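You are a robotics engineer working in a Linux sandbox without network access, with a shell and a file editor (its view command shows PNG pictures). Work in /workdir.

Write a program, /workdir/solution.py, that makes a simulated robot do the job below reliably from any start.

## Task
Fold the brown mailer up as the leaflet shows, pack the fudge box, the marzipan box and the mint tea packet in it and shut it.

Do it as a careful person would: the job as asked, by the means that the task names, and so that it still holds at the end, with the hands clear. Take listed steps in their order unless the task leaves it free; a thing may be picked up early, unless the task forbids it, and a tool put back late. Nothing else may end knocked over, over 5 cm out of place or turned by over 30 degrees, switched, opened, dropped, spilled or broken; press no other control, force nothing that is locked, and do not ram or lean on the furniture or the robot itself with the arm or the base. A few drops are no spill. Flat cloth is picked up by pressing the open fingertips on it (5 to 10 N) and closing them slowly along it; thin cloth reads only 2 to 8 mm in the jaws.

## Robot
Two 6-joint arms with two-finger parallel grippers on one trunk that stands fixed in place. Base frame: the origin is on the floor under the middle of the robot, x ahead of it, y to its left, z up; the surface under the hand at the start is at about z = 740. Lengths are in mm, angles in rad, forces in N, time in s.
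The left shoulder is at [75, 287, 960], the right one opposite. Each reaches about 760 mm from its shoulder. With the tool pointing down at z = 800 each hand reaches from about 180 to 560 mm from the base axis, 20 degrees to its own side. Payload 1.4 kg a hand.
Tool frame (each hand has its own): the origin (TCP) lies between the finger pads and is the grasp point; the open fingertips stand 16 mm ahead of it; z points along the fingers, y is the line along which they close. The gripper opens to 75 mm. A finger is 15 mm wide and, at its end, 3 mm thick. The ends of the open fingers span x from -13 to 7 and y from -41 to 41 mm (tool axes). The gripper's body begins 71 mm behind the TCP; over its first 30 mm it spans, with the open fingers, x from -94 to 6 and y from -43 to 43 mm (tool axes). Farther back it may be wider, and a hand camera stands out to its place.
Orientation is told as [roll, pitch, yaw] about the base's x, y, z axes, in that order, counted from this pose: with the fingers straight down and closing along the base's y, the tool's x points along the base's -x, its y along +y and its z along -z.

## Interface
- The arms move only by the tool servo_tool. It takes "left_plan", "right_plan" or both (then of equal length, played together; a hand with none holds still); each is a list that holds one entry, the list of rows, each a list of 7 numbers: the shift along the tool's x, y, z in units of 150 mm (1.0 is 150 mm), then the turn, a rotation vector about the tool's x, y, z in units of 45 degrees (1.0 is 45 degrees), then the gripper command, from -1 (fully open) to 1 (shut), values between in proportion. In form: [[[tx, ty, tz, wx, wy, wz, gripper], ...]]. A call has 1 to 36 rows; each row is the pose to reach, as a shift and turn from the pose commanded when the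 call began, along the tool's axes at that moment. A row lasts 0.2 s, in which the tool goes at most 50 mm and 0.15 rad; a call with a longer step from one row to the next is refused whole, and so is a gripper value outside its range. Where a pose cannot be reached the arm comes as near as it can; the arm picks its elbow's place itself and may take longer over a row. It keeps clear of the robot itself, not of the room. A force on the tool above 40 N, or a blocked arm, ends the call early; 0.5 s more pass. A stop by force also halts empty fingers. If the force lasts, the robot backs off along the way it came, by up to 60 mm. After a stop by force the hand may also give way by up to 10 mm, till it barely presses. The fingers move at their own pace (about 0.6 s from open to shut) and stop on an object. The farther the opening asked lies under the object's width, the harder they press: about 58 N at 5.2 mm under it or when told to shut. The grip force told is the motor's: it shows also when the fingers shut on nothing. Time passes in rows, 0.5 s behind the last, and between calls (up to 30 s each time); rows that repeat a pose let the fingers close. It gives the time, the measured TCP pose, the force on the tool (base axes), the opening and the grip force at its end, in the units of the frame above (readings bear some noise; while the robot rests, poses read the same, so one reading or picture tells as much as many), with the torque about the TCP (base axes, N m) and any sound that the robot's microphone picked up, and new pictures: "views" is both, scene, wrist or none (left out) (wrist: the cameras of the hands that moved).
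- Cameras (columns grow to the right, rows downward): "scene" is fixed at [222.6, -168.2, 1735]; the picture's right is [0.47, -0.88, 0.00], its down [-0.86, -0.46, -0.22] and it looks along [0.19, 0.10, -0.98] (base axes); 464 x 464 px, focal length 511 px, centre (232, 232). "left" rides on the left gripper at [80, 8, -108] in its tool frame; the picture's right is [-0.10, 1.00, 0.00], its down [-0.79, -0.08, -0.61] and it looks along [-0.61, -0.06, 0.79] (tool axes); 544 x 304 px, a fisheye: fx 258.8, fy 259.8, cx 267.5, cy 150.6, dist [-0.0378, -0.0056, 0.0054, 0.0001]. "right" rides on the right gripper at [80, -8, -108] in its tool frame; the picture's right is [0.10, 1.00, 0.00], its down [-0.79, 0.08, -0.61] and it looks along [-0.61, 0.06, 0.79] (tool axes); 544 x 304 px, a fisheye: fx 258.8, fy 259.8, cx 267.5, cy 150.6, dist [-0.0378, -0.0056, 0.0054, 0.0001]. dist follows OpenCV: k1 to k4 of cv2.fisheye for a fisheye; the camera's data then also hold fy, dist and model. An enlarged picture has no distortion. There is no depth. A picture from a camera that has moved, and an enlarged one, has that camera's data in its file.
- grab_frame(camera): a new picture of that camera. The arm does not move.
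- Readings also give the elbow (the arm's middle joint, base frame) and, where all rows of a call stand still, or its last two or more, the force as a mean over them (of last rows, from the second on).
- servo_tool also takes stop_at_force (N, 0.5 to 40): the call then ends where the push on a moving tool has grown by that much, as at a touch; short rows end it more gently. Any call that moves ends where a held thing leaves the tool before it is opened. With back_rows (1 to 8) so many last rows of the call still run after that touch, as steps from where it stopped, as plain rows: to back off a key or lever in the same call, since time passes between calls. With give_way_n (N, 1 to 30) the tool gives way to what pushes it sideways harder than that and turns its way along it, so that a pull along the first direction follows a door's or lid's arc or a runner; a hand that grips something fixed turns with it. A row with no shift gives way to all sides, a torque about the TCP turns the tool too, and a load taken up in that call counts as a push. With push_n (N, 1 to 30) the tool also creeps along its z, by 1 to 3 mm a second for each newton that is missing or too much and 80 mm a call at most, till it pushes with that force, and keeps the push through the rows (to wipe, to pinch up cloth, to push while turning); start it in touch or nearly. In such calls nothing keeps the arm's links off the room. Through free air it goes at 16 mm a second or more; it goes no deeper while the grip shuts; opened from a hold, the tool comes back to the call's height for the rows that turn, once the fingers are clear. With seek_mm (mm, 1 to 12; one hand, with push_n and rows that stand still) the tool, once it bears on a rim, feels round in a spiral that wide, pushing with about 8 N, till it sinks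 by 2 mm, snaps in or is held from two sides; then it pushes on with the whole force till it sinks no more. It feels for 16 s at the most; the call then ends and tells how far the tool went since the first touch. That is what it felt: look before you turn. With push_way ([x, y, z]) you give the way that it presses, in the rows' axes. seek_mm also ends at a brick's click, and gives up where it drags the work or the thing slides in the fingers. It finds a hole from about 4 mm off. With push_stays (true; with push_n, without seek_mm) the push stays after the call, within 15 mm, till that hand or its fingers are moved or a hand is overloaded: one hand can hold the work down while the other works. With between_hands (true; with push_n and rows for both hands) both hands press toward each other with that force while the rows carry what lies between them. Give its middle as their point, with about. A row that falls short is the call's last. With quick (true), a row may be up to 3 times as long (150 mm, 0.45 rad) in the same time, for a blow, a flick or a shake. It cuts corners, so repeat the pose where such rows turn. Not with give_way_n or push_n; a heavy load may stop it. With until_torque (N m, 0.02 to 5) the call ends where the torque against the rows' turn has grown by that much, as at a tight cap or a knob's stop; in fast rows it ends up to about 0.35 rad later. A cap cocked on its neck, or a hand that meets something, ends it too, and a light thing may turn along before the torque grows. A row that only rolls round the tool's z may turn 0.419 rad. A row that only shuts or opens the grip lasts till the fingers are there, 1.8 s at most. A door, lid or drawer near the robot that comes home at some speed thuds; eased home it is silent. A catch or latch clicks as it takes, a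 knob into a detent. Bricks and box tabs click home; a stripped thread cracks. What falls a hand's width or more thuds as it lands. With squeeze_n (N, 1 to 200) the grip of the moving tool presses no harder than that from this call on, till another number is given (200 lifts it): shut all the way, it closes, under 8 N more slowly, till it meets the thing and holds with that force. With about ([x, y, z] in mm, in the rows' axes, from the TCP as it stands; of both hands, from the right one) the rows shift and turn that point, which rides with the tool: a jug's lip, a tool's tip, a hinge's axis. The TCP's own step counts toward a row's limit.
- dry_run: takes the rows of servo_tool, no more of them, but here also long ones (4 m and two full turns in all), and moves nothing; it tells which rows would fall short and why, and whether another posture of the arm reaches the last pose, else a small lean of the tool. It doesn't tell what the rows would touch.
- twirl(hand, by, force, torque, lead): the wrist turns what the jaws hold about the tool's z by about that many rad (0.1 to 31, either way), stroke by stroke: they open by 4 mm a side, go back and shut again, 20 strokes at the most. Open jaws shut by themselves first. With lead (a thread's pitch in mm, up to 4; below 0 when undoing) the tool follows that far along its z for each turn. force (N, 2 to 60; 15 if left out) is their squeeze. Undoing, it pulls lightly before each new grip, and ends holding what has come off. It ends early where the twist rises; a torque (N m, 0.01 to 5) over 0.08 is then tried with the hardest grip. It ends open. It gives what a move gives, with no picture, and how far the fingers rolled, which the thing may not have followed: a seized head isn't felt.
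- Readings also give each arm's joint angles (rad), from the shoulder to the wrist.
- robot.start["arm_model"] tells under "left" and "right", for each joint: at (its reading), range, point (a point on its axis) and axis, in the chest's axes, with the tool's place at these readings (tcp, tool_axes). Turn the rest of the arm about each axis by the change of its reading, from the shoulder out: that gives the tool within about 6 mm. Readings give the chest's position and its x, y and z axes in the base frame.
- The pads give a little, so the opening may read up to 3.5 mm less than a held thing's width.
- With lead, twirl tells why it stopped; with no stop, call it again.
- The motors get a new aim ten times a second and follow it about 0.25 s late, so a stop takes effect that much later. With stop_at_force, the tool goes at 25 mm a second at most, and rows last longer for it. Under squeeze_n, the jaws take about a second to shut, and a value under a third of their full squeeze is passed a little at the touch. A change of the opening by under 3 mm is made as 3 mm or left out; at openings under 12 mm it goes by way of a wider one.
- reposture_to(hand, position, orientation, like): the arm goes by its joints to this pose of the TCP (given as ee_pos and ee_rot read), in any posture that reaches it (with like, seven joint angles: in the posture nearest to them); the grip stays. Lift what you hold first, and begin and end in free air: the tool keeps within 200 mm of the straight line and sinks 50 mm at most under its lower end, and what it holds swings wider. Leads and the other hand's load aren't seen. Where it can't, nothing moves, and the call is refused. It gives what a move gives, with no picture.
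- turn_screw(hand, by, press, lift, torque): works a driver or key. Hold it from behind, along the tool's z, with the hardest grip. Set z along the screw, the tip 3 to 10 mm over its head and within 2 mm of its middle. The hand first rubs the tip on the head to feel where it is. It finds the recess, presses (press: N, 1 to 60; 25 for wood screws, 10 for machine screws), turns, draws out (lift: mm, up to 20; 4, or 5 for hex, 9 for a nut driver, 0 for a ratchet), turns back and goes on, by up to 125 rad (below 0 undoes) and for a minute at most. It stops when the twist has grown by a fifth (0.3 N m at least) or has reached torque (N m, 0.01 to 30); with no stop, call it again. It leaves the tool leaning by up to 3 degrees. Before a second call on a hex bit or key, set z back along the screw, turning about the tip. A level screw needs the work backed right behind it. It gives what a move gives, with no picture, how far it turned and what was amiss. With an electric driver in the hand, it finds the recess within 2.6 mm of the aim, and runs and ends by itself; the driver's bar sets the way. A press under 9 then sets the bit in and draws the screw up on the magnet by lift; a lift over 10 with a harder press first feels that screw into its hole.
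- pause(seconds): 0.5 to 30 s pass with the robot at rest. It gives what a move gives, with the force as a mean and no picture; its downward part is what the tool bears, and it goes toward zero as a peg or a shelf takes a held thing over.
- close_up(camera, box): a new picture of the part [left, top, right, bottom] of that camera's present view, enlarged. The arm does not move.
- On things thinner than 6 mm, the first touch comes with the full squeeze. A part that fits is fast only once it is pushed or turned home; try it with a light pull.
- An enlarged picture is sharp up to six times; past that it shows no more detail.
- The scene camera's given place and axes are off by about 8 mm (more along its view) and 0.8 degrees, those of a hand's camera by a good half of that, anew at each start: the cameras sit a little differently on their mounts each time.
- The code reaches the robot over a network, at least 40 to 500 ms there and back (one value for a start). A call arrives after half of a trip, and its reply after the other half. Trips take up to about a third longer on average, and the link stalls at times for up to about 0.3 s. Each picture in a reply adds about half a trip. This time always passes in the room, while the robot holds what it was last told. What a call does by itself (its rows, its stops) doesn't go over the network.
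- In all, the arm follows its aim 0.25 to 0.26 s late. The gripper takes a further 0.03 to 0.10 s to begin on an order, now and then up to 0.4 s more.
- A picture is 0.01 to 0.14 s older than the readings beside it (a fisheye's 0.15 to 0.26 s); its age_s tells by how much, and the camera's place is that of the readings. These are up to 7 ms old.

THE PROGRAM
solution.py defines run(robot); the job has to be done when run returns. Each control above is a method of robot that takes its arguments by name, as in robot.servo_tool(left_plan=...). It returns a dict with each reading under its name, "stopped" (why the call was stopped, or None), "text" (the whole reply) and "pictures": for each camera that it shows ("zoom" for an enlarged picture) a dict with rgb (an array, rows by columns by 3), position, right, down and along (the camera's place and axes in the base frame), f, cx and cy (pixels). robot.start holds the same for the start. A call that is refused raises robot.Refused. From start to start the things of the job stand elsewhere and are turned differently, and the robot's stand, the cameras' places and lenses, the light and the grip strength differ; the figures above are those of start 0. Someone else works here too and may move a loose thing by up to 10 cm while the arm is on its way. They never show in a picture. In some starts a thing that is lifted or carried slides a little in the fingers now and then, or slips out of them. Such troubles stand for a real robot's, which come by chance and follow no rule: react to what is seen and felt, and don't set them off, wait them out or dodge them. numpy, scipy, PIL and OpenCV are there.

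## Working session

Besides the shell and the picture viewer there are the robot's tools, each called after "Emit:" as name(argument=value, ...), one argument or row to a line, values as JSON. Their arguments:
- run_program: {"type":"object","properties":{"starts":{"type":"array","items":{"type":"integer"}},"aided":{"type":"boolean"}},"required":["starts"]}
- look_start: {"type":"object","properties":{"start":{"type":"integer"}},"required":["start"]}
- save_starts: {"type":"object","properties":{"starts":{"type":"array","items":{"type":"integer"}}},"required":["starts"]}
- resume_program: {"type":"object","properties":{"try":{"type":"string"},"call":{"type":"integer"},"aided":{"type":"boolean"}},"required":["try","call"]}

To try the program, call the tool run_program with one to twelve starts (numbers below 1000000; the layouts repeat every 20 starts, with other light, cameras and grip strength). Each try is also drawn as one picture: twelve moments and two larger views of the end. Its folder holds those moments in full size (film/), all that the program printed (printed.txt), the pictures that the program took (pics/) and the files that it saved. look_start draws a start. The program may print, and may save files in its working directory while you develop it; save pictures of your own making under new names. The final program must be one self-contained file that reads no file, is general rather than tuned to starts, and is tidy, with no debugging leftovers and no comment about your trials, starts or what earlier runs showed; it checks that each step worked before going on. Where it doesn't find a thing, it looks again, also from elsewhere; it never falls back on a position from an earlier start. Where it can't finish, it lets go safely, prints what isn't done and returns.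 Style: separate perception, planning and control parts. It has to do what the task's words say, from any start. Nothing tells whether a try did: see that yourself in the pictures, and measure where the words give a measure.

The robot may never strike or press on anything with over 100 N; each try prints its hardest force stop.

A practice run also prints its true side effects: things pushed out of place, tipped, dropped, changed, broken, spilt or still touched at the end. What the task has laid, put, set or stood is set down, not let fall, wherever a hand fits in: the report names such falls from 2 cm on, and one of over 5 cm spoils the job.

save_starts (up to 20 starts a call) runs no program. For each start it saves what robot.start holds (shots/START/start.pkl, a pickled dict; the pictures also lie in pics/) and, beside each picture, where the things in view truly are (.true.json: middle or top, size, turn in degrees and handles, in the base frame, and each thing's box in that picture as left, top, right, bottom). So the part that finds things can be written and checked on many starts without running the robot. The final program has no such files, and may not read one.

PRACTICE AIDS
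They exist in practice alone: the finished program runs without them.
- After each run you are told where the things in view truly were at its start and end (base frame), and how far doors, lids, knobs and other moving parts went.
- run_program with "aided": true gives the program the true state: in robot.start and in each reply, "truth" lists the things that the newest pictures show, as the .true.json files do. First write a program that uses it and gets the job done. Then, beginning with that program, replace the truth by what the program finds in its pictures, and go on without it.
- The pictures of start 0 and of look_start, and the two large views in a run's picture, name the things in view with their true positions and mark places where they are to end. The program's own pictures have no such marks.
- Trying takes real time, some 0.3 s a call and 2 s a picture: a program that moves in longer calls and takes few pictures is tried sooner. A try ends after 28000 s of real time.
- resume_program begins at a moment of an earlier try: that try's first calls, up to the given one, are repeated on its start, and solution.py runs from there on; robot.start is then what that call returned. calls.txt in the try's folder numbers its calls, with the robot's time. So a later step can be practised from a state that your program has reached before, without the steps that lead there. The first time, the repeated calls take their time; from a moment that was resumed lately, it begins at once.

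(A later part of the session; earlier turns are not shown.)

View /workdir/runs/139_start13/film.png

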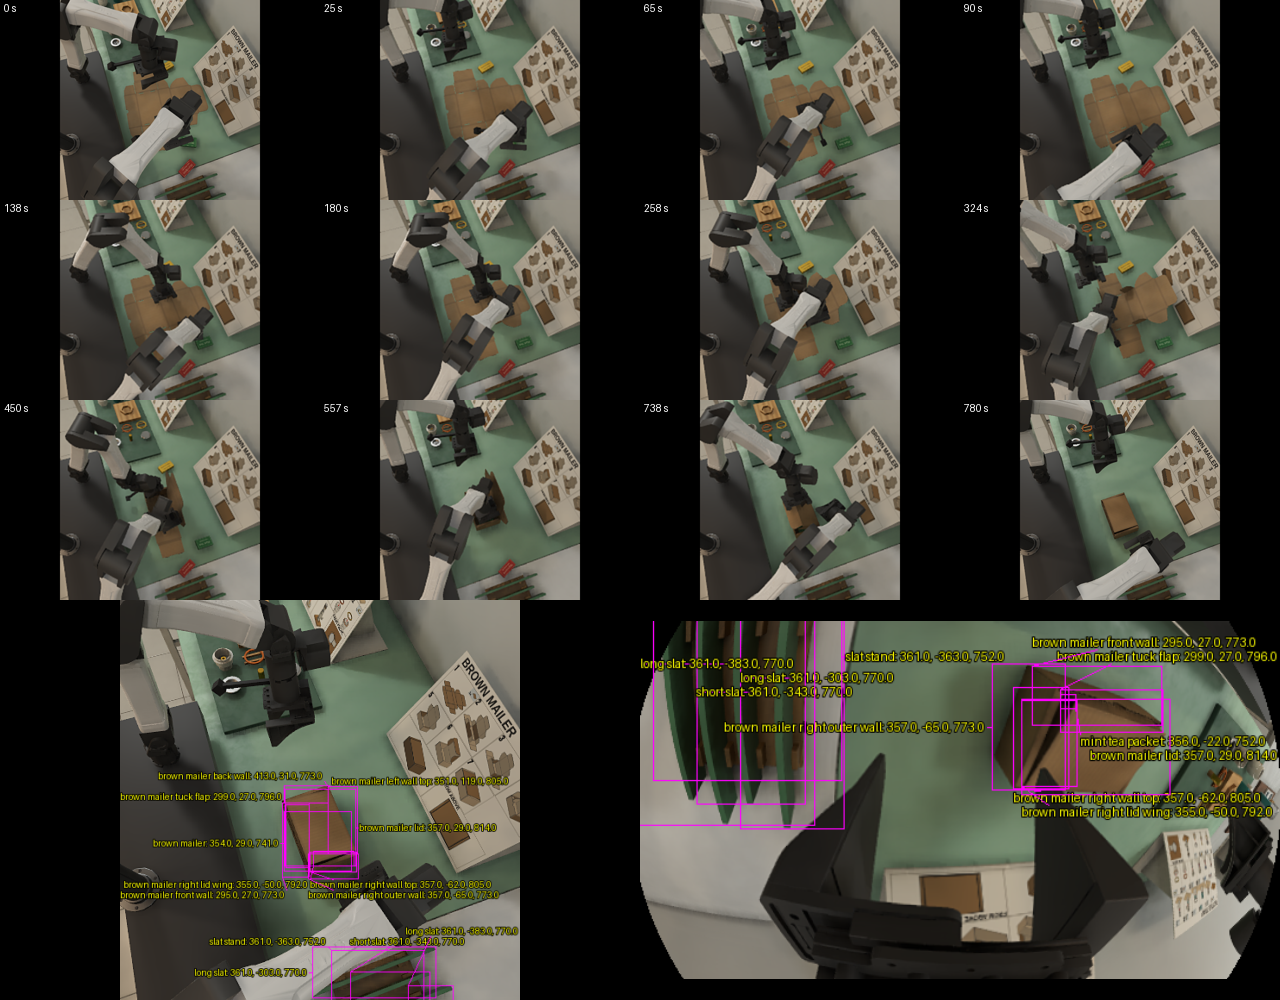

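```bash
cd /workdir && cat src/c_arm.py src/e_sight.py
```

```text
# ---------------------------------------------------------------- the robot's build

JOINTS = [0, 1, 3, 4, 5, 6]
STIFFNESS = vec(320, 320, 320, 15, 15, 10)
TRUNK_FRONT, TRUNK_TOP, SHOULDER_RADIUS = 146.0, 868.0, 44.0
REACH_MARGIN = 0.015
TIP = vec(0, 0, 16)
HAND_BALLS = np.array([(x, s * y, z, radius) for s in (1, -1) for x, y, z, radius in
                       ((-10, 42, -15, 32), (-40, 20, -85, 66), (100, 28, -108, 12), (100, 28, -142, 12))], float)
HAND_BLOCKS = np.array([((-30, -45, -17), (6, 45, 16)), ((-55, -52, -38), (6, 52, -17)), ((-100, -56, -200), (20, 56, -38)),
                        ((0, -28, -142), (100, 28, -108))], float)


class Arm:
    """Kinematics of one arm."""

    def __init__(self, start, hand):
        model = start["arm_model"][hand]
        chest = vec(*start["chest position"])
        self.at = np.array(model["at"], float)[JOINTS]
        self.range = np.array(model["range"], float)[JOINTS]
        self.points = np.array(model["point"], float)[JOINTS] + chest
        self.axes = np.array([unit(model["axis"][j]) for j in JOINTS])
        self.tool = pose(Rotation.from_matrix(np.array(model["tool_axes"], float).T).as_matrix(), model["tcp"] + chest)
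        self.home = vec(0, 0, 1, 1, 1, 0) * np.pi / 2
        self.home_tool, points, axes = self.forward(self.home)
        self.signs = np.sign([axes[0, 2], axes[4, 0], axes[5, 2]])
        self.shoulder = points[0]
        wrist = vec(points[5, 0], points[5, 1], points[4, 2])
        self.wrist_in_tool = apply(inverse(self.home_tool), wrist)
        links = np.diff(np.vstack([points[:4], wrist]), axis=0)
        self.links = links[:, 0] + 1j * links[:, 2]

    def forward(self, q):
        """The tool's pose, and each joint's point and axis."""
        t, points, axes = np.eye(4), [], []
        for point, axis, angle in zip(self.points, self.axes, q - self.at):
            points.append(apply(t, point))
            axes.append(t[:3, :3] @ axis)
            t = t @ turn(axis, np.degrees(angle), point)
        return t @ self.tool, np.array(points), np.array(axes)

    def solve(self, t):
        """The joint angles for a pose, and their least distance (rad) to a limit: below 0 out of reach."""
        wrist = apply(t, self.wrist_in_tool) - self.shoulder
        azimuth = np.arctan2(wrist[1], wrist[0])
        m = rotation(-azimuth * UP) @ t[:3, :3] @ self.home_tool[:3, :3].T
        pitch = np.arctan2(m[0, 2], m[2, 2])
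        swing, roll = -np.arcsin(np.clip(m[1, 2], -1, 1)), np.arctan2(m[1, 0], m[1, 1])
        base, upper, fore, last = self.links
        goal = np.hypot(wrist[0], wrist[1]) + 1j * wrist[2] - base - last * np.exp(-1j * pitch)
        bend = (abs(goal) ** 2 - abs(upper) ** 2 - abs(fore) ** 2) / (2 * abs(upper * fore))
        elbow = np.arccos(np.clip(bend, -1, 1)) + np.angle(fore / upper)
        lift = np.angle((upper + fore * np.exp(-1j * elbow)) / goal)
        q = self.home + vec(self.signs[0] * azimuth, lift, elbow, pitch - lift - elbow,
                            self.signs[1] * swing, self.signs[2] * roll)
        return q, min((q - self.range[:, 0]).min(), (self.range[:, 1] - q).min(), 0.55 * (0.992 - bend))

    def room(self, t):
        """How far (rad) a pose stays from the joints' limits and from the trunk; below 0 it is out of reach."""
        q, margin = self.solve(t)
        joints = self.forward(q)[1]
        points = np.vstack([apply(t, HAND_BALLS[:, :3]), joints[3:5]])
        radii = np.r_[HAND_BALLS[:, 3], 59, 49]
        beyond = points[:, ::2] - (TRUNK_FRONT, TRUNK_TOP)
        gaps = np.hypot(*np.maximum(beyond, 0).T) + np.minimum(beyond.max(1), 0) - radii
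        to_shoulder = np.linalg.norm(points - joints[1], axis=1) - radii - SHOULDER_RADIUS
        return min(margin, gaps.min() / 200, to_shoulder.min() / 200)

    def eased(self, t, command=lambda t: t, margin=REACH_MARGIN):
        """The command for a pose, which is leant about the fingertips as little as the reach demands."""
        if self.room(command(t)) > margin:
            return command(t)
        tip = apply(t, TIP)
        for deg in range(3, 40, 3):
            best = max((command(turn(vec(cos(way), sin(way), 0), deg, tip) @ t) for way in range(0, 360, 45)), key=self.room)
            if self.room(best) > margin:
                return best
        return command(t)

    def loaded(self, t, force, at, moment):
        """The pose to command so that the soft joints, held at t, exert a force and a moment (N m)."""
        q, _ = self.solve(t)
        here, points, axes = self.forward(q)
        torque = np.cross(axes, at - points) @ force / 1000 + axes @ moment
        return self.forward(q + torque / STIFFNESS)[0] @ inverse(here) @ t


def hand_gap(t, points):
    """How near the hand, at a pose of its tool, comes to some points."""
    local = apply(inverse(t), points)[:, None]
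    return np.linalg.norm(local - np.clip(local, HAND_BLOCKS[:, 0], HAND_BLOCKS[:, 1]), axis=2).min(initial=100)


# ---------------------------------------------------------------- perception: the items

def block_outline(frame, size, view):
    """The outline of a block that stands on a frame's origin, in a camera's axes."""
    eye = inverse(frame)[:3, 3] - UP * size[2] / 2
    places, directions = [np.zeros((0, 3))], [np.zeros((0, 3))]
    for a, b, c in ((0, 1, 2), (1, 2, 0), (2, 0, 1)):
        for sign_a, sign_b in ((1, 1), (1, -1), (-1, 1), (-1, -1)):
            if (eye[a] * sign_a > size[a] / 2) != (eye[b] * sign_b > size[b] / 2):
                ends = np.zeros((2, 3))
                ends[:, a], ends[:, b], ends[:, c] = sign_a, sign_b, (-1, 1)
                points, along = polyline((ends + UP) * size / 2, 3)
                places.append(points)
                directions.append(along)
    points = apply(frame, np.vstack(places))
    outward, extent = across(points, np.vstack(directions) @ frame[:3, :3].T)
    outward *= np.sign(((points - apply(frame, UP * size[2] / 2)) * outward).sum(1))[:, None]
    shown = view.shows(view.pixels(points))
    return Outline(points[shown], outward[shown], rigid_slopes(points, outward, frame)[shown], 6 * extent[shown])


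def item_blobs(name, view, camera, floor):
    """Rough poses of the patches that have an item's colour and no more than about its size."""
    length, width, height = ITEMS[name]
    mask = cv2.morphologyEx((view.items[name] > 0.5).astype(np.uint8), cv2.MORPH_CLOSE, np.ones((5, 5), np.uint8))
    for contour in cv2.findContours(mask, cv2.RETR_EXTERNAL, cv2.CHAIN_APPROX_NONE)[0]:
        rays = view.rays(contour[:, 0].astype(float)) @ camera[:3, :3].T
        if len(rays) < 30 or rays[:, 2].max() > -0.25:
            continue
        spots = (camera[:3, 3] + rays * (floor + 0.6 * height - camera[2, 3]) / rays[:, 2:])[:, :2].astype(np.float32)
        centre, sides, yaw = cv2.minAreaRect(spots)
        if 0.3 * length * width < cv2.contourArea(spots) and max(sides) < length + 35 and min(sides) < width + 35:
            for quarter in (0, 90):
                yield shift(*centre, floor) @ turn(UP, yaw + quarter)


def find_item(name, view, camera, floor=TABLE_Z):
    """The pose of an item in a view and how well it fits; None if it does not show clearly."""
    closed = cv2.morphologyEx(view.items[name], cv2.MORPH_CLOSE, np.ones((7, 7), np.uint8))
    looks = Looks(view, closed, view.dark * (1 - closed), [view.red, view.yellow])
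    found = []
    for guess in item_blobs(name, view, camera, floor):
        place = inverse(camera) @ guess
        fit = Fit([looks], lambda x: [block_outline(place @ twist(x), ITEMS[name], view)],
                  np.diag(vec(8, 8, 1, 0.2, 0.2, 12) ** 2))
        variance = np.diag(fit.covariance)[[0, 1, 5]].max()
        if fit.share > 0.6 and variance < 16:
            found.append((fit.share - variance / 40, guess @ twist(fit.x * (1, 1, 0, 0, 0, 1))))
    return max(found, key=lambda pair: pair[0], default=None)


# ---------------------------------------------------------------- perception: the free table

class Ground:
    """A map of the free table: plain ground that reaches to the blank with no edge between, and what lies on it."""

    CELL = 5.0
    XS, YS = np.arange(150, 750, CELL), np.arange(-550, 550, CELL)

    def __init__(self, blank, sightings):
        points = np.stack(np.meshgrid(self.XS, self.YS, [TABLE_Z], indexing="ij"), -1).reshape(-1, 3)
        self.free, votes = self.cells(blank, 15), 0
        beside = (self.cells(blank, 25) & ~self.cells(blank, 10)).ravel()
        for view, camera in sightings:
            pixels = view.pixels(apply(inverse(camera), points))
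            shown, patches = view.shows(pixels), np.zeros(len(points), int)
            patches[shown] = view.plain_patches()[tuple(np.int32(pixels[shown]).T[::-1])]
            votes += (patches > 0) & (np.bincount(patches, beside)[patches] >= 8)
        self.free |= votes.reshape(self.free.shape) >= 2

    def cells(self, polygons, margin=0):
        mask = np.zeros((len(self.XS), len(self.YS)), np.uint8)
        for polygon in polygons:
            cv2.fillPoly(mask, [np.int32(np.round((polygon[:, 1::-1] - (self.YS[0], self.XS[0])) / self.CELL))], 1)
        return ndimage.distance_transform_edt(mask == 0) * self.CELL <= margin

    def add(self, polygons):
        self.free = ndimage.binary_closing(self.free | self.cells(polygons, 12), iterations=4)

    def share_free(self, polygon):
        return self.free[self.cells([polygon])].mean()

    def middle(self, y):
        """The middle of the free table's width where the mailer is worked, or as near to it as 60 mm from y."""
        free = self.YS[self.free[(self.XS > 290) & (self.XS < 450)].mean(0) > 0.4]
        return np.clip((free.min(initial=y) + free.max(initial=y)) / 2, y - 60, y + 60)


# ---------------------------------------------------------------- perception: what is believed

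ARM_DOUBT = vec(1.5, 1.5, 1.5, 2.2, 2.2, 2.5, 0.4, 0.4, 0.7, 0.5, 5, 8, 5)
ARM_SAG = vec(0, 0, 0, 0, 0, 0, 0, 0, 0.8, 1.4, 0, 0, 0)
PICTURE_DOUBT = vec(0.8, 0.8, 0.5, 0.25, 0.25, 0.25)
ARM_STATE = {"left": np.s_[0:13], "right": np.s_[13:26]}
BOX_STATE, ANGLE_STATE = np.s_[26:32], np.s_[32:49]
STATES = 49
GOOD_SHARE, SURE_SHARE = 0.7, 0.85


class ArmError:
    """How a hand truly lies off its reading: joint offsets, joints that sag under its weight, and a shift."""

    def __init__(self, arm, hand):
        self.arm, self.values = arm, ARM_SAG
        self.middle = self.joint_slopes(pose(FINGERS_DOWN, (360, 80 * SIDE[hand], 800)))[:3]

    def joint_slopes(self, t):
        """The tool's twist about its TCP for each joint parameter."""
        _, points, axes = self.arm.forward(self.arm.solve(t)[0])
        levers = np.cross(axes, apply(t, (-20, 0, -110)) - points) @ -UP / 100
        turns = np.hstack([np.eye(6), np.diag(levers)[:, 1:5]])
        return np.vstack([np.radians(np.cross(axes, t[:3, 3] - points)).T, axes.T]) @ turns

    def slopes(self, t):
        slopes = self.joint_slopes(t)
        slopes[:3] -= self.middle
        return np.hstack([slopes, np.eye(6, 3)])

    def true_pose(self, read):
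        return twist(self.slopes(read) @ self.values, read[:3, 3]) @ read

    def read_pose(self, true):
        read = true
        for _ in range(2):
            read = read @ inverse(self.true_pose(read)) @ true
        return read


class Shot:
    """A hand's picture, with the pose that the hand read and its camera's place on it."""

    def __init__(self, hand, view, read, mount, error):
        self.hand, self.view, self.read, self.mount = hand, view, read, mount
        self.slopes = error.slopes(read)
        self.looks = Looks(view, view.card, view.cover, [view.red, view.yellow])

    def camera(self, errors, noise=0.0):
        return twist(self.slopes @ errors[ARM_STATE[self.hand]] + noise, self.read[:3, 3]) @ self.read @ self.mount


class Belief:
    """The arms' errors, the mailer's place and its crease angles, with their covariance."""

    def __init__(self, errors, box, angles, covariance):
        self.errors, self.box, self.angles, self.covariance = errors, box, angles, covariance
        self.share = self.support = self.against = self.score = 0.0

    @staticmethod
    def at_start(box):
        doubts = np.r_[ARM_DOUBT, ARM_DOUBT, 1, 1, 0.3, 0.15, 0.15, 1, np.full(len(NAMES), 0.2)]
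        return Belief(np.r_[ARM_SAG, ARM_SAG], box, dict.fromkeys(NAMES, 0.0), np.diag(doubts ** 2))

    def assuming(self, angles=(), doubt=8.0, box=None, slide=0.0):
        """The belief after a change: some creases at new angles, and the mailer moved, give or take a slide."""
        added = np.zeros(STATES)
        added[BOX_STATE] = vec(1, 1, 0, 0, 0, 0.4) * slide
        added[ANGLE_STATE] = [doubt * (name in angles and (name != "base" or angles[name] > 0)) for name in NAMES]
        return Belief(self.errors, self.box if box is None else box, {**self.angles, **dict(angles)},
                      self.covariance + np.diag(added ** 2))

    def knowing(self, angles):
        """The belief with some creases at angles that are beyond doubt."""
        free = np.ones(STATES)
        free[ANGLE_STATE] = [name not in angles for name in NAMES]
        covariance = self.covariance * np.outer(free, free) + np.diag(1 - free) * 0.2
        return Belief(self.errors, self.box, {**self.angles, **angles}, covariance)

    def rocked(self):
        """The belief that the mailer has rocked from its base onto its back wall, or the other way."""
        return self.assuming({"base": 0 if self.angles["base"] > 5 else self.angles["back"], "back": self.angles["back"]})

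    def doubt(self, crease):
        return np.sqrt(np.diag(self.covariance)[ANGLE_STATE][NAMES.index(crease)])

    def overlap(self, shots):
        """A function that tells, for a pose of the mailer, how well its silhouette covers the card in the pictures."""
        polygons = Shape(np.eye(4), [self.angles[name] for name in NAMES]).polygons()
        cameras = [(shot.view, inverse(shot.camera(self.errors))) for shot in shots]
        return lambda box: sum(view.card_within([apply(eye @ box, p) for p in polygons]) for view, eye in cameras)

    def searched(self, shots, step=48.0):
        """The belief with the mailer slid, in ever smaller steps, to where its silhouette fits best."""
        overlap = self.overlap(shots)
        best = overlap(self.box), self.box
        while step > 2:
            moves = [shift(s * step * way) for way in (X, Y) for s in (1, -1)] + [turn(UP, s * step / 3) for s in (1, -1)]
            tried = max(((overlap(best[1] @ move), best[1] @ move) for move in moves), key=lambda pair: pair[0])
            best, step = (tried, step) if tried[0] > best[0] else (best, step / 2)
        return self.assuming(box=best[1], slide=8)

    def fitted(self, shots):
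        """The belief refined by pictures; its share and score tell how well they agree with it."""
        angles = np.array([self.angles[name] for name in NAMES])
        noises = [np.s_[STATES + 6 * k:STATES + 6 * k + 6] for k in range(len(shots))]

        def outline(x, shot, noise):
            eye = inverse(shot.camera(self.errors + x[:BOX_STATE.start], x[noise]))
            found = Shape(eye @ self.box @ twist(x[BOX_STATE]), angles + x[ANGLE_STATE]).outline(shot.view)
            by_hand = -rigid_slopes(found.points, found.outward, eye @ shift(shot.read[:3, 3]))
            slopes = np.zeros((len(by_hand), len(x)))
            slopes[:, BOX_STATE.start:STATES], slopes[:, noise] = found.slopes, by_hand
            slopes[:, ARM_STATE[shot.hand]] = by_hand @ shot.slopes
            found.slopes = slopes
            return found

        prior = np.diag(np.r_[np.zeros(STATES), np.tile(PICTURE_DOUBT, len(shots)) ** 2])
        prior[:STATES, :STATES] = self.covariance
        fit = Fit([shot.looks for shot in shots], lambda x: [outline(x, *pair) for pair in zip(shots, noises)], prior)
        after = Belief(self.errors + fit.x[:BOX_STATE.start], self.box @ twist(fit.x[BOX_STATE]),
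                       dict(zip(NAMES, angles + fit.x[ANGLE_STATE])), fit.covariance[:STATES, :STATES])
        after.share, after.support, after.against, after.fit = fit.share, fit.support, fit.against, fit
        after.score = fit.support - fit.against + after.overlap(shots)(after.box) / 8
        return after


class Sight:
    """Keeps the belief up to date from the hands' pictures."""

    def __init__(self, errors):
        self.errors, self.belief, self.ground, self.items = errors, None, None, {}
        self.casts, self.mounts = {hand: [] for hand in SIDE}, {hand: [] for hand in SIDE}

    def learn_camera(self, hand, picture, read, width):
        """Notes a camera's colour cast and its place on the hand."""
        cast = colour_cast(picture["rgb"])
        self.casts[hand] += [] if cast is None else [cast]
        mount = find_mount(self.view(hand, picture), read, width)
        self.mounts[hand] += [] if mount is None else [mount]

    def view(self, hand, picture):
        return View(picture, np.median(self.casts[hand] or [(0, 0)], axis=0))

    def shot(self, hand, picture, read):
        view = self.view(hand, picture)
        mounts = self.mounts[hand] or [inverse(read) @ view.pose]
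        mount = pose(Rotation.from_matrix([m[:3, :3] for m in mounts]).mean().as_matrix(), np.median(mounts, axis=0)[:3, 3])
        return Shot(hand, view, read, mount, self.errors[hand])

    def adopt(self, belief):
        self.belief = belief
        for hand, error in self.errors.items():
            error.values = belief.errors[ARM_STATE[hand]]

    def find_blank(self, shots):
        """Looks for the flat blank anywhere before the robot; tells whether it was found."""
        guesses = [Belief.at_start(on_table(360, 0, yaw)).searched(shots, 96) for yaw in (-40, 0, 40)]
        best = max((guess.assuming(slide=15).fitted(shots) for guess in guesses), key=lambda belief: belief.score)
        if best.share > GOOD_SHARE and best.support > 40:
            self.adopt(best)
        return self.belief is best

    def refine(self, shots, prior):
        """Adopts the fit of a belief to pictures if they agree with it, and returns the fit."""
        fitted = prior.fitted(shots)
        if fitted.share > GOOD_SHARE:
            self.adopt(fitted)
        return fitted

    def ranked(self, shots, priors):
        """The fits of rival beliefs, the best first; the mailer is sought farther off if none fits well."""
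        fits = [prior.fitted(shots) for prior in priors]
        if max(fit.share for fit in fits) < SURE_SHARE:
            priors = priors + [prior.rocked() for prior in priors if 10 < prior.angles["back"] < 70]
            fits += [prior.searched(shots).fitted(shots) for prior in priors]
        return sorted(fits, key=lambda fit: -fit.score)

    def map_ground(self, shots):
        blank = Shape(self.belief.box, np.zeros(len(NAMES))).polygons()
        self.ground = Ground(blank, [(shot.view, shot.camera(self.belief.errors)) for shot in shots])

    def spot_items(self, shots, names, floor=TABLE_Z):
        """Notes where the named items show in the pictures; tells whether all of them did."""
        complete = True
        for name in names:
            found = [find_item(name, shot.view, shot.camera(self.belief.errors), floor) for shot in shots]
            if any(found):
                self.items[name] = max(filter(None, found), key=lambda pair: pair[0])[1]
            complete &= any(found)
        return complete

    def span_in_tray(self, name, shot):
        """How far across the tray an item reaches that lies in it; None if it is not seen to lie there."""
        eye = inverse(self.belief.box) @ shot.camera(self.belief.errors)
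        mask = cv2.morphologyEx((shot.view.items[name] > 0.5).astype(np.uint8), cv2.MORPH_OPEN, np.ones((3, 3), np.uint8))
        rays = shot.view.rays(np.argwhere(mask)[:, ::-1].astype(float)) @ eye[:3, :3].T
        spots = eye[:3, 3] + rays * (CARD + ITEMS[name][2] - eye[2, 3]) / rays[:, 2:]
        inside, about = ((abs(spots[:, :2]) < (BASE_U + margin, BASE_V + margin)).all(1) for margin in (0, 40))
        if inside.sum() > max(300, 0.9 * about.sum()):
            return tuple(np.percentile(spots[inside, 1], (1, 99)))
        return None
```

```bash
cd /workdir && cat dev/exp.py; ./lg 139_start13 200 10-10 | head -60
```

```text
import pickle,glob,traceback,time,copy
np.set_printoptions(precision=1,suppress=True,linewidth=200)
LOG=open('log.txt','w')
def log(*a): LOG.write(' '.join(map(str,a))+'\n'); LOG.flush()
def tname(n): return n.replace('brown mailer ','').replace('outer wall','outer').replace('inner wall','inner').replace('wall top','top').replace('lid wing','wing').replace('tuck flap','flap').replace(' wall','')
def abbr(n): return n.replace('left ','L').replace('right ','R').replace('front ear','fe').replace('back ear','be').replace('outer','out').replace('inner','in')
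class Spy:
    """Wraps the robot: logs every call with the truth."""
    def __init__(s,robot): s.r=robot; s.start=robot.start; s.Refused=robot.Refused; s.job=None; s.ang={}; s.tbox=None; s.tilt=0; s.items={}; s.shown={}; s.n=0; s.truth(robot.start)
    def truth(s,r):
        o=[]
        for t in r.get('truth',[]):
            if t['name']=='brown mailer':
                s.tbox=on_table(*t['centre'][:2],t['yaw']+90); s.tilt=t['tilt']; m='M%s%.0f'%(vec(*t['centre'][:2]),t['yaw']+90)+(' t%d'%t['tilt'] if t['tilt'] else '')
                if m!=s.shown.get('M'): o.append(m); s.shown['M']=m
            elif 'now' in t and 'mailer' in t['name']:
                n=tname(t['name']); s.ang[n]=t['now']
                if abs(t['now']-s.shown.get(n,0))>1.5: o.append('%s=%.0f'%(abbr(n),t['now'])); s.shown[n]=t['now']
            elif t['name'] in ITEMS: s.items[t['name']]=t
        return ' '.join(sorted(o))
    def __getattr__(s,name):
        def f(**k):
            if WATCH and name=='servo_tool' and s.job.stage in WATCH: k['views']='wrist'
            r=getattr(s.r,name)(**k); s.n+=1; j=s.job
            if name=='grab_frame': log('  grab',s.truth(r)); j.control.reading=r; return r
            t='#%.1f '%r['clock']
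            if name!='grab_frame':
                j.control.reading=r; Q=j.frame[:3,:3].T
                for h in SIDE:
                    if h+'_plan' in k: t+='%s%s F%s w%.0f%s '%(h[0].upper(),apply(inverse(j.frame)@j.control.tool(h),TIP).round(),(Q@j.control.force(h)).round(),r[h+'_width'],'/%.0f'%r[h+'_finger_force'] if r[h+'_finger_force']>3 and r[h+'_width']>3 else '')
            ex={k[:26]:str(v)[:70] for k,v in r.items() if k=='heard' or 'out of' in k}
            log(t,(r['stopped'] or '').replace('the force on the tool passed its ','').replace('stopped in ','')[:60],s.truth(r),ex or ''); return r
        return f
JOINT=False; WATCH=(); FIX=False; FIRST=0; LAST=99
class Dev(Job):
    MEMORY=('packed','home','locked')
    def __init__(s,robot):
        s.spy=Spy(robot); s.spy.job=s; Job.__init__(s,s.spy); s.stage=-1; s.states=[]; s.data=[]; s.sg=0
    def move(s,plans,**k):
        for h,keys in plans.items():
            c=s.control; A=c.arms[h]
            m=min([A.room(A.loaded(c.errors[h].read_pose(q.t),q.force,q.at,q.moment)) for q in keys if np.linalg.norm(q.force)>1]+[1])
            if m<REACH_MARGIN: log('EASED',h[0],'%.2f'%m,traceback.extract_stack()[-4].name,traceback.extract_stack()[-4].lineno)
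        try: return Job.move(s,plans,**k)
        finally:
            for h in plans if JOINT else ():
                c=s.control; A=c.arms[h]; key=plans[h][-1]; q=lambda t: A.solve(t)[0]; rd=c.errors[h].read_pose(key.t); cm=c.command(h,key)
                log('   want',apply(inverse(s.frame)@key.t,TIP).round(),'room %.2f'%A.room(cm),'lean %.0f/%.0f'%tuple(np.degrees(np.arcsin(t[0,2])) for t in (c.tool(h),key.t)))
    def dump(s):
        r=s.control.reading; S=s.sight; b=S.belief
        s.states.append(dict(clock=r['clock'],pos={h:vec(*r[h+'_ee_pos']) for h in SIDE},stage=s.stage,aim=dict(s.control.aim),opening=dict(s.control.opening),frame=s.frame,resting=set(s.resting),
            belief=(b.errors,b.box,b.angles,b.covariance),ground=S.ground and S.ground.free,items=dict(S.items),casts=S.casts,mounts=S.mounts,ang=dict(s.spy.ang),extra={k:copy.deepcopy(getattr(s,k)) for k in getattr(s,'MEMORY',())}))
        pickle.dump(s.states,open('state3.pkl','wb'))
    def restore(s):
        r=s.spy.start; c=[]
        for f in sorted(glob.glob('/workdir/runs/*/state3.pkl'))[::-1][:150]:
            for st in pickle.load(open(f,'rb')): c.append((abs(st['clock']-r['clock'])*.3+sum(abs(vec(*r[h+'_ee_pos'])-st['pos'][h]).sum() for h in SIDE),-len(c),st,f))
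        d,_,st,f=min(c,key=lambda x:(round(x[0],1),-x[1])); log('resume',round(d,1),f[14:28],'stage',st['stage'])
        s.control.aim=dict(st['aim']); s.control.opening=dict(st['opening']); s.frame=st['frame']; s.resting=st['resting']; S=s.sight
        S.adopt(Belief(*st['belief'])); S.items=st['items']; S.casts=st['casts']; S.mounts=st['mounts']; s.spy.ang={**st['ang'],**s.spy.ang}; s.spy.shown=dict(s.spy.ang)
        S.ground=Ground.__new__(Ground); S.ground.free=st['ground'] if st.get('ground') is not None else np.ones((120,220),bool)
        for k,v in st['extra'].items(): setattr(s,k,v)
        return st['stage']
    def shots(s,hands):
        out=Job.shots(s,hands)
        for sh in out: s.keep(sh)
        return out
    def keep(s,sh):
        p={k:v for k,v in s.control.picture(sh.hand).items() if k!='rgb'} if sh.hand in s.control.reading.get('pictures',{}) else None
        if p: sh.raw=(sh.hand,p,cv2.imencode('.png',sh.view.rgb)[1],sh.read)
    def compare(s):
        b=s.sight.belief; T=s.spy
        if T.tbox is None: return ''
        A={**T.ang,'base':T.tilt}; o=''
        if T.tilt<3: o='d%s%.1f'%((b.box[:2,3]-T.tbox[:2,3]).round(),yaw_of(b.box)-yaw_of(T.tbox))
        return o+' '+' '.join('%s:%.0f/%.0f'%(abbr(n),b.angles[n],A[n]) for n in A if abs(b.angles[n]-A[n])>3.5 and n not in s.locked)
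    def record(s,kind,shots,priors):
        s.data.append(dict(kind=kind,stage=s.stage,clock=s.control.reading['clock'],shots=[getattr(sh,'raw',None) for sh in shots],priors=[(p.errors,p.box,p.angles,p.covariance) for p in priors],ang={**s.spy.ang,'base':s.spy.tilt},tbox=s.spy.tbox,items=dict(s.spy.items)))
    def survey(s,outcomes=({},),measure=(),*a,**k):
        n=[]; S=s.sight; ranked=Sight.ranked
        def spy(shots,priors): n[:]=[shots,priors]; return ranked(S,shots,priors)
        S.ranked=spy
        try: Job.survey(s,outcomes,measure,*a,**k)
        finally:
            if n: s.record('survey',*n)
        b=S.belief; log('SURVEY n%d sh%.2f'%(len(n[0]),b.share),' '.join('%s=%.0f~%.1f'%(abbr(m),b.angles[m],b.doubt(m)) for m in measure),s.compare())
        if FIX and s.spy.tbox is not None:
            A={**s.spy.ang,'base':s.spy.tilt if s.spy.tilt>3 else 0}; bad={m:A[m] for m in A if abs(A[m]-b.angles[m])>7}
            if bad: log('FIXED',[abbr(m) for m in bad]); S.adopt(n[1][0].assuming(A,1,slide=10).searched(n[0]).fitted(n[0])); s.follow_belief()
        s.dump()
    def glance(s,h,*a,**k):
        S=s.sight; n=[]; hands=h; pre=inverse(s.frame)@s.control.tool(h)
        def spy(shots,prior): n and log('  reglance after sh%.2f'%n[2].share); n[:]=[shots,[prior],Sight.refine(S,shots,prior)]; return n[2]
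        S.refine=spy
        try: Job.glance(s,hands,*a,**k)
        finally:
            del S.refine; s.record('glance',*n[:2]); post=inverse(s.frame)@s.control.tool(h)
            log('  glance sh%.2f/%d'%(n[2].share,n[2].support),(apply(post,TIP)-apply(pre,TIP)).round(),s.compare())
    def calibrate(s):
        Job.calibrate(s); log('CAL',[len(s.sight.mounts[h]) for h in SIDE],s.sight.belief.share.round(2),s.compare(),list(s.sight.items),s.sight.belief.errors); s.dump()
    def fetch(s,name,h,c):
        t=s.spy.items.get(name); p=c.route[0]
        if t: log('fetch',name[:4],(p[:2,3]-t['centre'][:2]).round(),'%.0f'%wrap(yaw_of(p)-t['yaw'],180),'at',p[:2,3].round(),'yaw %.0f merit %.2f'%(yaw_of(p),c.merit),'pitch %.0f'%np.degrees(np.arcsin(c.grip[0,2])),'to',c.route[-1][:2,3].round())
        return Job.fetch(s,name,h,c)
    def pinched(s,h):
        r=Job.pinched(s,h); log('  pinched',vec(*r),'felt',vec(*pinched_angles(s.tool(h),s.control.width(h))),'true',s.spy.ang.get('lid'),s.spy.ang.get('flap')); return r
    def is_shut(s):
        r=Job.is_shut(s); log('shut?',r,'%.1f~%.1f sh%.2f'%(s.angles['lid'],s.sight.belief.doubt('lid'),s.sight.belief.share),s.spy.ang.get('lid')); return r
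    def is_packed(s,name):
        n=name in s.packed or name in s.sight.items; r=Job.is_packed(s,name); t=s.spy.items.get(name)
        if not n: log('packed?',name[:4],r and vec(*s.packed[name]),t and s.spy.tbox is not None and (apply(inverse(s.spy.tbox),t['centre']).round(),'%.0f'%wrap(t['yaw']-yaw_of(s.spy.tbox),180),t.get('tilt')))
        return r
def print(*a): log('!!',*a)
def run(robot):
    j=Dev(robot); t0=time.process_time()
    try:
        first=j.restore() if robot.start['clock']>0.5 else 0
        main(j,first)
    except Exception: log('!!',traceback.format_exc()[-300:])
    log('END stage',j.stage,'cpu %d'%(time.process_time()-t0),'calls',j.spy.n,{abbr(k):round(v) for k,v in j.spy.ang.items()})
    pickle.dump(dict(data=j.data,casts=j.sight.casts,mounts=j.sight.mounts,start={k:v for k,v in robot.start.items() if k!='pictures'}),open('data3.pkl','wb'))
def steps(j,first,last=99):
    for i,(name,f) in enumerate(j.steps()):
        if first<=i<=last and not(i==0 and j.sight.belief): j.stage=i; log('== %d'%i,name); f()
--- 139_start13
== 10 pack the items
fetch fudg [1 -1] 0 at [486 294] yaw 16 merit 1.16 pitch 18 to [353 266]
186 L[84 226 87] F[0 0 4] w75
187 L[92 228 49] F[-1 0 2] w68
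188 L[93 227 3] F[-1 -1 3] w68
189 L[93 228 2] F[-1 0 1] w41/10
190 L[92 228 27] F[2 0 -4] w41/10
191 L[-44 207 30] F[5 -2 -2] w41/11
192 L[-20 47 72] F[-5 3 -1] w41/10
193 L[-18 47 10] F[1 1 3] w41/10
194 L[-17 47 10] F[2 -1 3] w48
195 L[-50 31 110] F[1 0 -4] w48
196 L[-50 212 176] F[-6 0 -1] w75 R[-51 -212 173] F[-5 -3 -1] w75
S@196 n2 sh0.91 d[-1 -1]0.4
197 L[-32 8 123] F[-5 4 0] w75
198 L[-49 209 172] F[-5 0 -1] w75
packed? fudg [26 70.1] (array([-5., 45., 12]), '1', 0)
fetch mint [0 2] 1 at [513 -158] yaw 0 merit 1.14 pitch 18 to [356 -144]
199 R[100 -219 86] F[0 0 4] w75
200 R[118 -220 48] F[-6 -2 1] w70
201 R[119 -218 6] F[0 0 4] w70
202 R[119 -218 4] F[1 1 0] w43/12
203 R[120 -219 28] F[2 0 -3] w43/12
204 R[-41 -206 31] F[3 2 -2] w43/12
205 R[-13 -45 74] F[-6 -5 0] w43/12
206 R[-13 -47 12] F[0 1 2] w43/12
207 R[-13 -47 12] F[1 -1 3] w50
208 R[-44 -30 110] F[0 -1 -3] w50
209 L[-48 210 173] F[-5 -1 -1] w75 R[-49 -210 174] F[-1 0 -3] w75
S@209 n2 sh0.91 d[0 1]0.6
210 L[-33 5 121] F[-5 5 0] w75
211 L[-50 215 171] F[-4 -1 0] w75
packed? mint [-69.4 -24.2] (array([-1., -49., 12]), '-1', 0)
fetch marz [0 1] 0 at [394 -238] yaw 25 merit 1.16 pitch 18 to [358 -143]
212 R[-12 -311 89] F[0 2 3] w75
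213 R[-3 -311 49] F[1 0 3] w62
214 R[-4 -310 5] F[0 0 3] w62
215 R[-5 -310 5] F[1 0 1] w35/13
216 R[-3 -309 29] F[0 -1 -5] w35/13
217 R[-44 -205 30] F[-5 -3 1] w35/13
218 R[-18 3 75] F[-5 -8 0] w35/13
219 R[-17 -1 9] F[-6 -7 4] w35/13
220 R[-18 0 10] F[1 0 0] w42 M[381 63]0
221 R[-49 2 108] F[2 -1 -4] w42
222 L[-47 213 173] F[-6 0 -2] w75 R[-48 -209 176] F[6 2 0] w75
S@222 n2 sh0.93 d[0 -1]0.4
223 L[-34 8 124] F[-5 3 1] w75
224 L[-49 214 174] F[-5 -1 -2] w75
packed? marz [-16.1 22.6] (array([-3., 0., 12]), '1', 0)
```

```bash
cd /workdir && ./lg 139_start16 170 10-10 | head -48; ./lg 139_start2 170 10-10 | sed -n '28,44p'; ./lg 139_start14 170 1-1 | head -14; grep -c "left the tool\|has left" runs/13[39]*/log.txt
```

```text
--- 139_start16
== 10 pack the items
fetch fudg [1 0] 2 at [510 180] yaw 0 merit 1.15 pitch 18 to [363 174]
226 L[93 217 89] F[0 1 2] w75
227 L[104 217 47] F[-3 0 3] w68
228 L[107 217 4] F[-1 0 3] w68
229 L[107 217 4] F[-1 0 4] w41/11
230 L[107 218 26] F[5 -1 -3] w41/10
231 L[-44 206 27] F[0 0 -1] w41/10
232 L[-16 45 70] F[-6 5 0] w41/10 Lin=98 M[381 -106]-3
233 L[-17 43 69] F[4 -3 5] w41/10 row 3 (left hand): the force on the tool changed by as much
234 L[-45 205 35] F[0 1 2] w41/10
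235 L[-46 206 6] F[-2 1 16] w41/12
236 L[-45 207 92] F[4 -3 -2] w75
!! packing the fudge box: it does not go in
237 L[-66 206 155] F[1 0 -3] w75
238 L[-57 209 171] F[-5 1 -2] w75 R[-37 -213 174] F[-5 0 -1] w75
S@238 n2 sh0.89 d[-2 0]-0.8
239 R[-35 -9 127] F[-4 -4 0] w75
240 R[-34 -200 171] F[-5 1 -1] w75
packed? fudg False (array([-40., 279., 9]), '1', 0)
241 R[-60 -59 77] F[1 0 2] w36
 glance sh0.94/91 [-1 -4 0] d[-1 3]-0.9
242 R[-61 -30 27] F[0 -2 4] w36
243 R[-61 -30 27] F[-1 -2 4] w2 front=90
244 R[-63 -30 28] F[-4 -3 3] w2 M[364 -63]1
245 R[-63 -30 28] F[-3 -4 4] w2
246 R[-63 -30 28] F[-2 -2 5] w2
247 R[-61 -62 85] F[1 1 -4] w34
248 L[-42 212 172] F[-4 1 1] w75 R[-38 -209 172] F[-5 0 -1] w75
S@248 n2 sh0.88 d[-1 0]-0.5
249 R[-34 -8 124] F[-4 -3 0] w75
250 R[-40 -214 172] F[-6 2 -2] w75
packed? fudg False (array([-4., 238., 9]), '-3', 0)
251 L[63 260 172] F[-6 2 -1] w75 R[60 -256 171] F[-6 0 -2] w75
252 L[145 189 153] F[-7 4 -1] w75 R[144 -191 154] F[-4 -1 2] w75
253 L[-85 290 149] F[4 -3 0] w75 R[-91 -289 150] F[5 -1 0] w75
254 L[-42 212 172] F[-1 1 -3] w75 R[-46 -214 171] F[0 0 -2] w75
fetch fudg [-3 0] -1 at [353 175] yaw -3 merit 1.16 pitch 18 to [337 142]
255 L[-33 239 89] F[2 0 2] w75
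256 L[-20 236 47] F[-1 0 3] w68
257 L[-22 237 4] F[1 -1 8] w68
258 L[-21 238 4] F[-4 1 7] w41/10
259 L[-20 236 28] F[1 0 -3] w41/9
260 L[-43 204 29] F[3 -3 0] w29 row 3 (left hand): the held thing left the tool; the command
!! packing the fudge box: it is not in the hand
261 L[-64 205 93] F[1 0 -3] w53
262 L[-36 210 174] F[-5 2 -2] w75 R[-42 -212 174] F[3 -1 0] w75
207 R[-18 -46 11] F[-1 -2 3] w50 M[383 65]2
208 R[-51 -31 110] F[2 2 -2] w50 M[383 66]2
209 L[-44 211 173] F[-1 0 0] w75 R[-53 -211 173] F[3 0 0] w75
S@209 n2 sh0.91 d[-3 0]-0.2
210 L[-35 7 122] F[-5 4 0] w75
211 L[-42 213 173] F[-5 -1 -2] w75
packed? mint [-70.9 -25.7] (array([2., -50., 12]), '0', 0)
fetch marz [-4 3] -1 at [278 -223] yaw 25 merit 1.12 pitch -6 to [397 -143]
212 R[-106 -282 88] F[-1 0 2] w75
213 R[-108 -283 48] F[-1 0 3] w62
214 R[-108 -283 5] F[0 0 2] w62
215 R[-108 -284 4] F[-2 0 3] w36/8
216 R[-107 -282 28] F[1 0 -4] w36/8
217 R[-45 -249 32] F[-1 0 -1] w9 row 7 (right hand): the held thing left the tool; the comman
!! packing the marzipan box: it is not in the hand
218 R[-38 -249 98] F[1 1 -3] w33
219 L[-43 213 174] F[-1 0 -2] w75 R[-58 -211 173] F[5 2 0] w75
--- 139_start14
== 1 make room
fetch marz [1 2] 2 at [530 -183] yaw -31 merit 1.15 pitch 18 to [498 -255]
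7 R[135 -172 90] F[1 -1 3] w75
8 R[143 -172 46] F[0 0 2] w62
9 R[143 -170 4] F[0 -1 3] w62
10 R[147 -170 3] F[-7 -2 2] w0
11 R[145 -171 26] F[0 1 -4] w0
!! putting the marzipan box aside: it is not in the hand
12 R[128 -158 90] F[1 0 -4] w24
13 L[-47 209 174] F[-4 0 -2] w75 R[-40 -212 172] F[6 3 0] w74
S@13 n2 sh0.98 d[-1 1]0.3
14 L[52 261 175] F[-7 0 -2] w75 R[57 -259 174] F[-7 0 -1] w74
15 L[-50 212 171] F[6 0 1] w75 R[-42 -212 173] F[6 1 0] w74
runs/133_start0/log.txt:1
runs/133_start1/log.txt:0
runs/133_start10/log.txt:1
runs/133_start2/log.txt:0
runs/133_start3/log.txt:0
runs/133_start4/log.txt:0
runs/139_start1/log.txt:1
runs/139_start13/log.txt:1
runs/139_start14/log.txt:1
runs/139_start16/log.txt:1
runs/139_start2/log.txt:1
runs/139_start5/log.txt:0
```

```bash
cd /workdir && grep -H "left the tool" runs/1[123]*/log.txt | sed 's/runs\///; s/log.txt//; s/  */ /g' | cut -c1-130 | awk '!s[$2 $3 $4]++' | tail -40
```

```text
110_start1/:#605.8 L[27. 87. 17.] F[-3. 0. 6.] w23/6 row 18 (left hand): the held thing left the tool; the comman Lin=86 Ltop=81 M
114_start10/:#35.7 L[112. 227. 29.] F[0. 0. 0.] w26 row 3 (left hand): the held thing left the tool; the command 
114_start4/:#409.5 R[ 26. -89. 18.] F[ 1. 2. -2.] w23 row 18 (right hand): the held thing left the tool; the comma Lbe=86 M[368. -
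114_start7/:#413.4 L[10. 84. 26.] F[-0. -0. 1.] w26/7 row 15 (left hand): the held thing left the tool; the comman Lin=60 Ltop=99 
118_start0/:#573.1 R[ 23. -87. 18.] F[-0. -0. -1.] w23 row 18 (right hand): the held thing left the tool; the comma Lbe=85 M[374. 
122_start11/:#412.3 L[27. 88. 19.] F[ 4. -4. -3.] w23 row 18 (left hand): the held thing left the tool; the comman Lin=96 Ltop=72 
124_start17/:#447.8 L[-6. 82. 43.] F[0. 0. 0.] w34 row 9 (left hand): the held thing left the tool; the command Lbe=89 Lfe=89 Lin=
124_start17/:#493.4 R[ -0. -82. 30.] F[-1. 1. 2.] w27 row 11 (right hand): the held thing left the tool; the comma M[370. 17.]-4 R
124_start6/:#416.9 L[22. 90. 19.] F[ 2. -2. -5.] w23 row 18 (left hand): the held thing left the tool; the comman Lin=104 Ltop=71 
124_start6/:#468.9 R[ 8. -83. 27.] F[-2. -1. 3.] w26/6 row 16 (right hand): the held thing left the tool; the comma M[372. 71.]-1 
125_start6/:#769.4 L[-24. 2. 105.] F[-1. -0. 1.] w45 R[70. 8. 43.] F[ 1. 0. -1.] w0 row 2 (left hand): the held thing left the too
132_start12/:#444.7 L[30. 87. 20.] F[-3. 0. 4.] w24 row 17 (left hand): the held thing left the tool; the comman Lin=86 Ltop=81 M[
133_start0/:#409.1 L[27. 88. 18.] F[-1. -0. 2.] w21/6 row 18 (left hand): the held thing left the tool; the comman Lin=88 Ltop=79 
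133_start10/:#770.8 L[-25. 5. 112.] F[-0. 0. 1.] w48 R[65. 8. 45.] F[ 2. -0. 0.] w0 row 7 (left hand): the held thing left the too
139_start1/:#510.1 L[26. 85. 20.] F[-4. -0. 7.] w23 row 18 (left hand): the held thing left the tool; the comman Lin=126 Ltop=40 M
139_start13/:#436.6 L[24. 87. 16.] F[-4. 5. 10.] w19/27 row 18 (left hand): the held thing left the tool; the comman Lbe=93 Lin=95
139_start14/:#915.1 L[-28. 7. 77.] F[-3. -0. 2.] w42 R[69. 7. 44.] F[ 1. -0. -0.] w0 row 9 (left hand): the held thing left the to
139_start16/:#681.3 L[-43. 204. 29.] F[ 3. -3. -0.] w29 row 3 (left hand): the held thing left the tool; the command 
139_start2/:#561.3 R[ -45. -249. 32.] F[-1. 0. -1.] w9 row 7 (right hand): the held thing left the tool; the comman 
```

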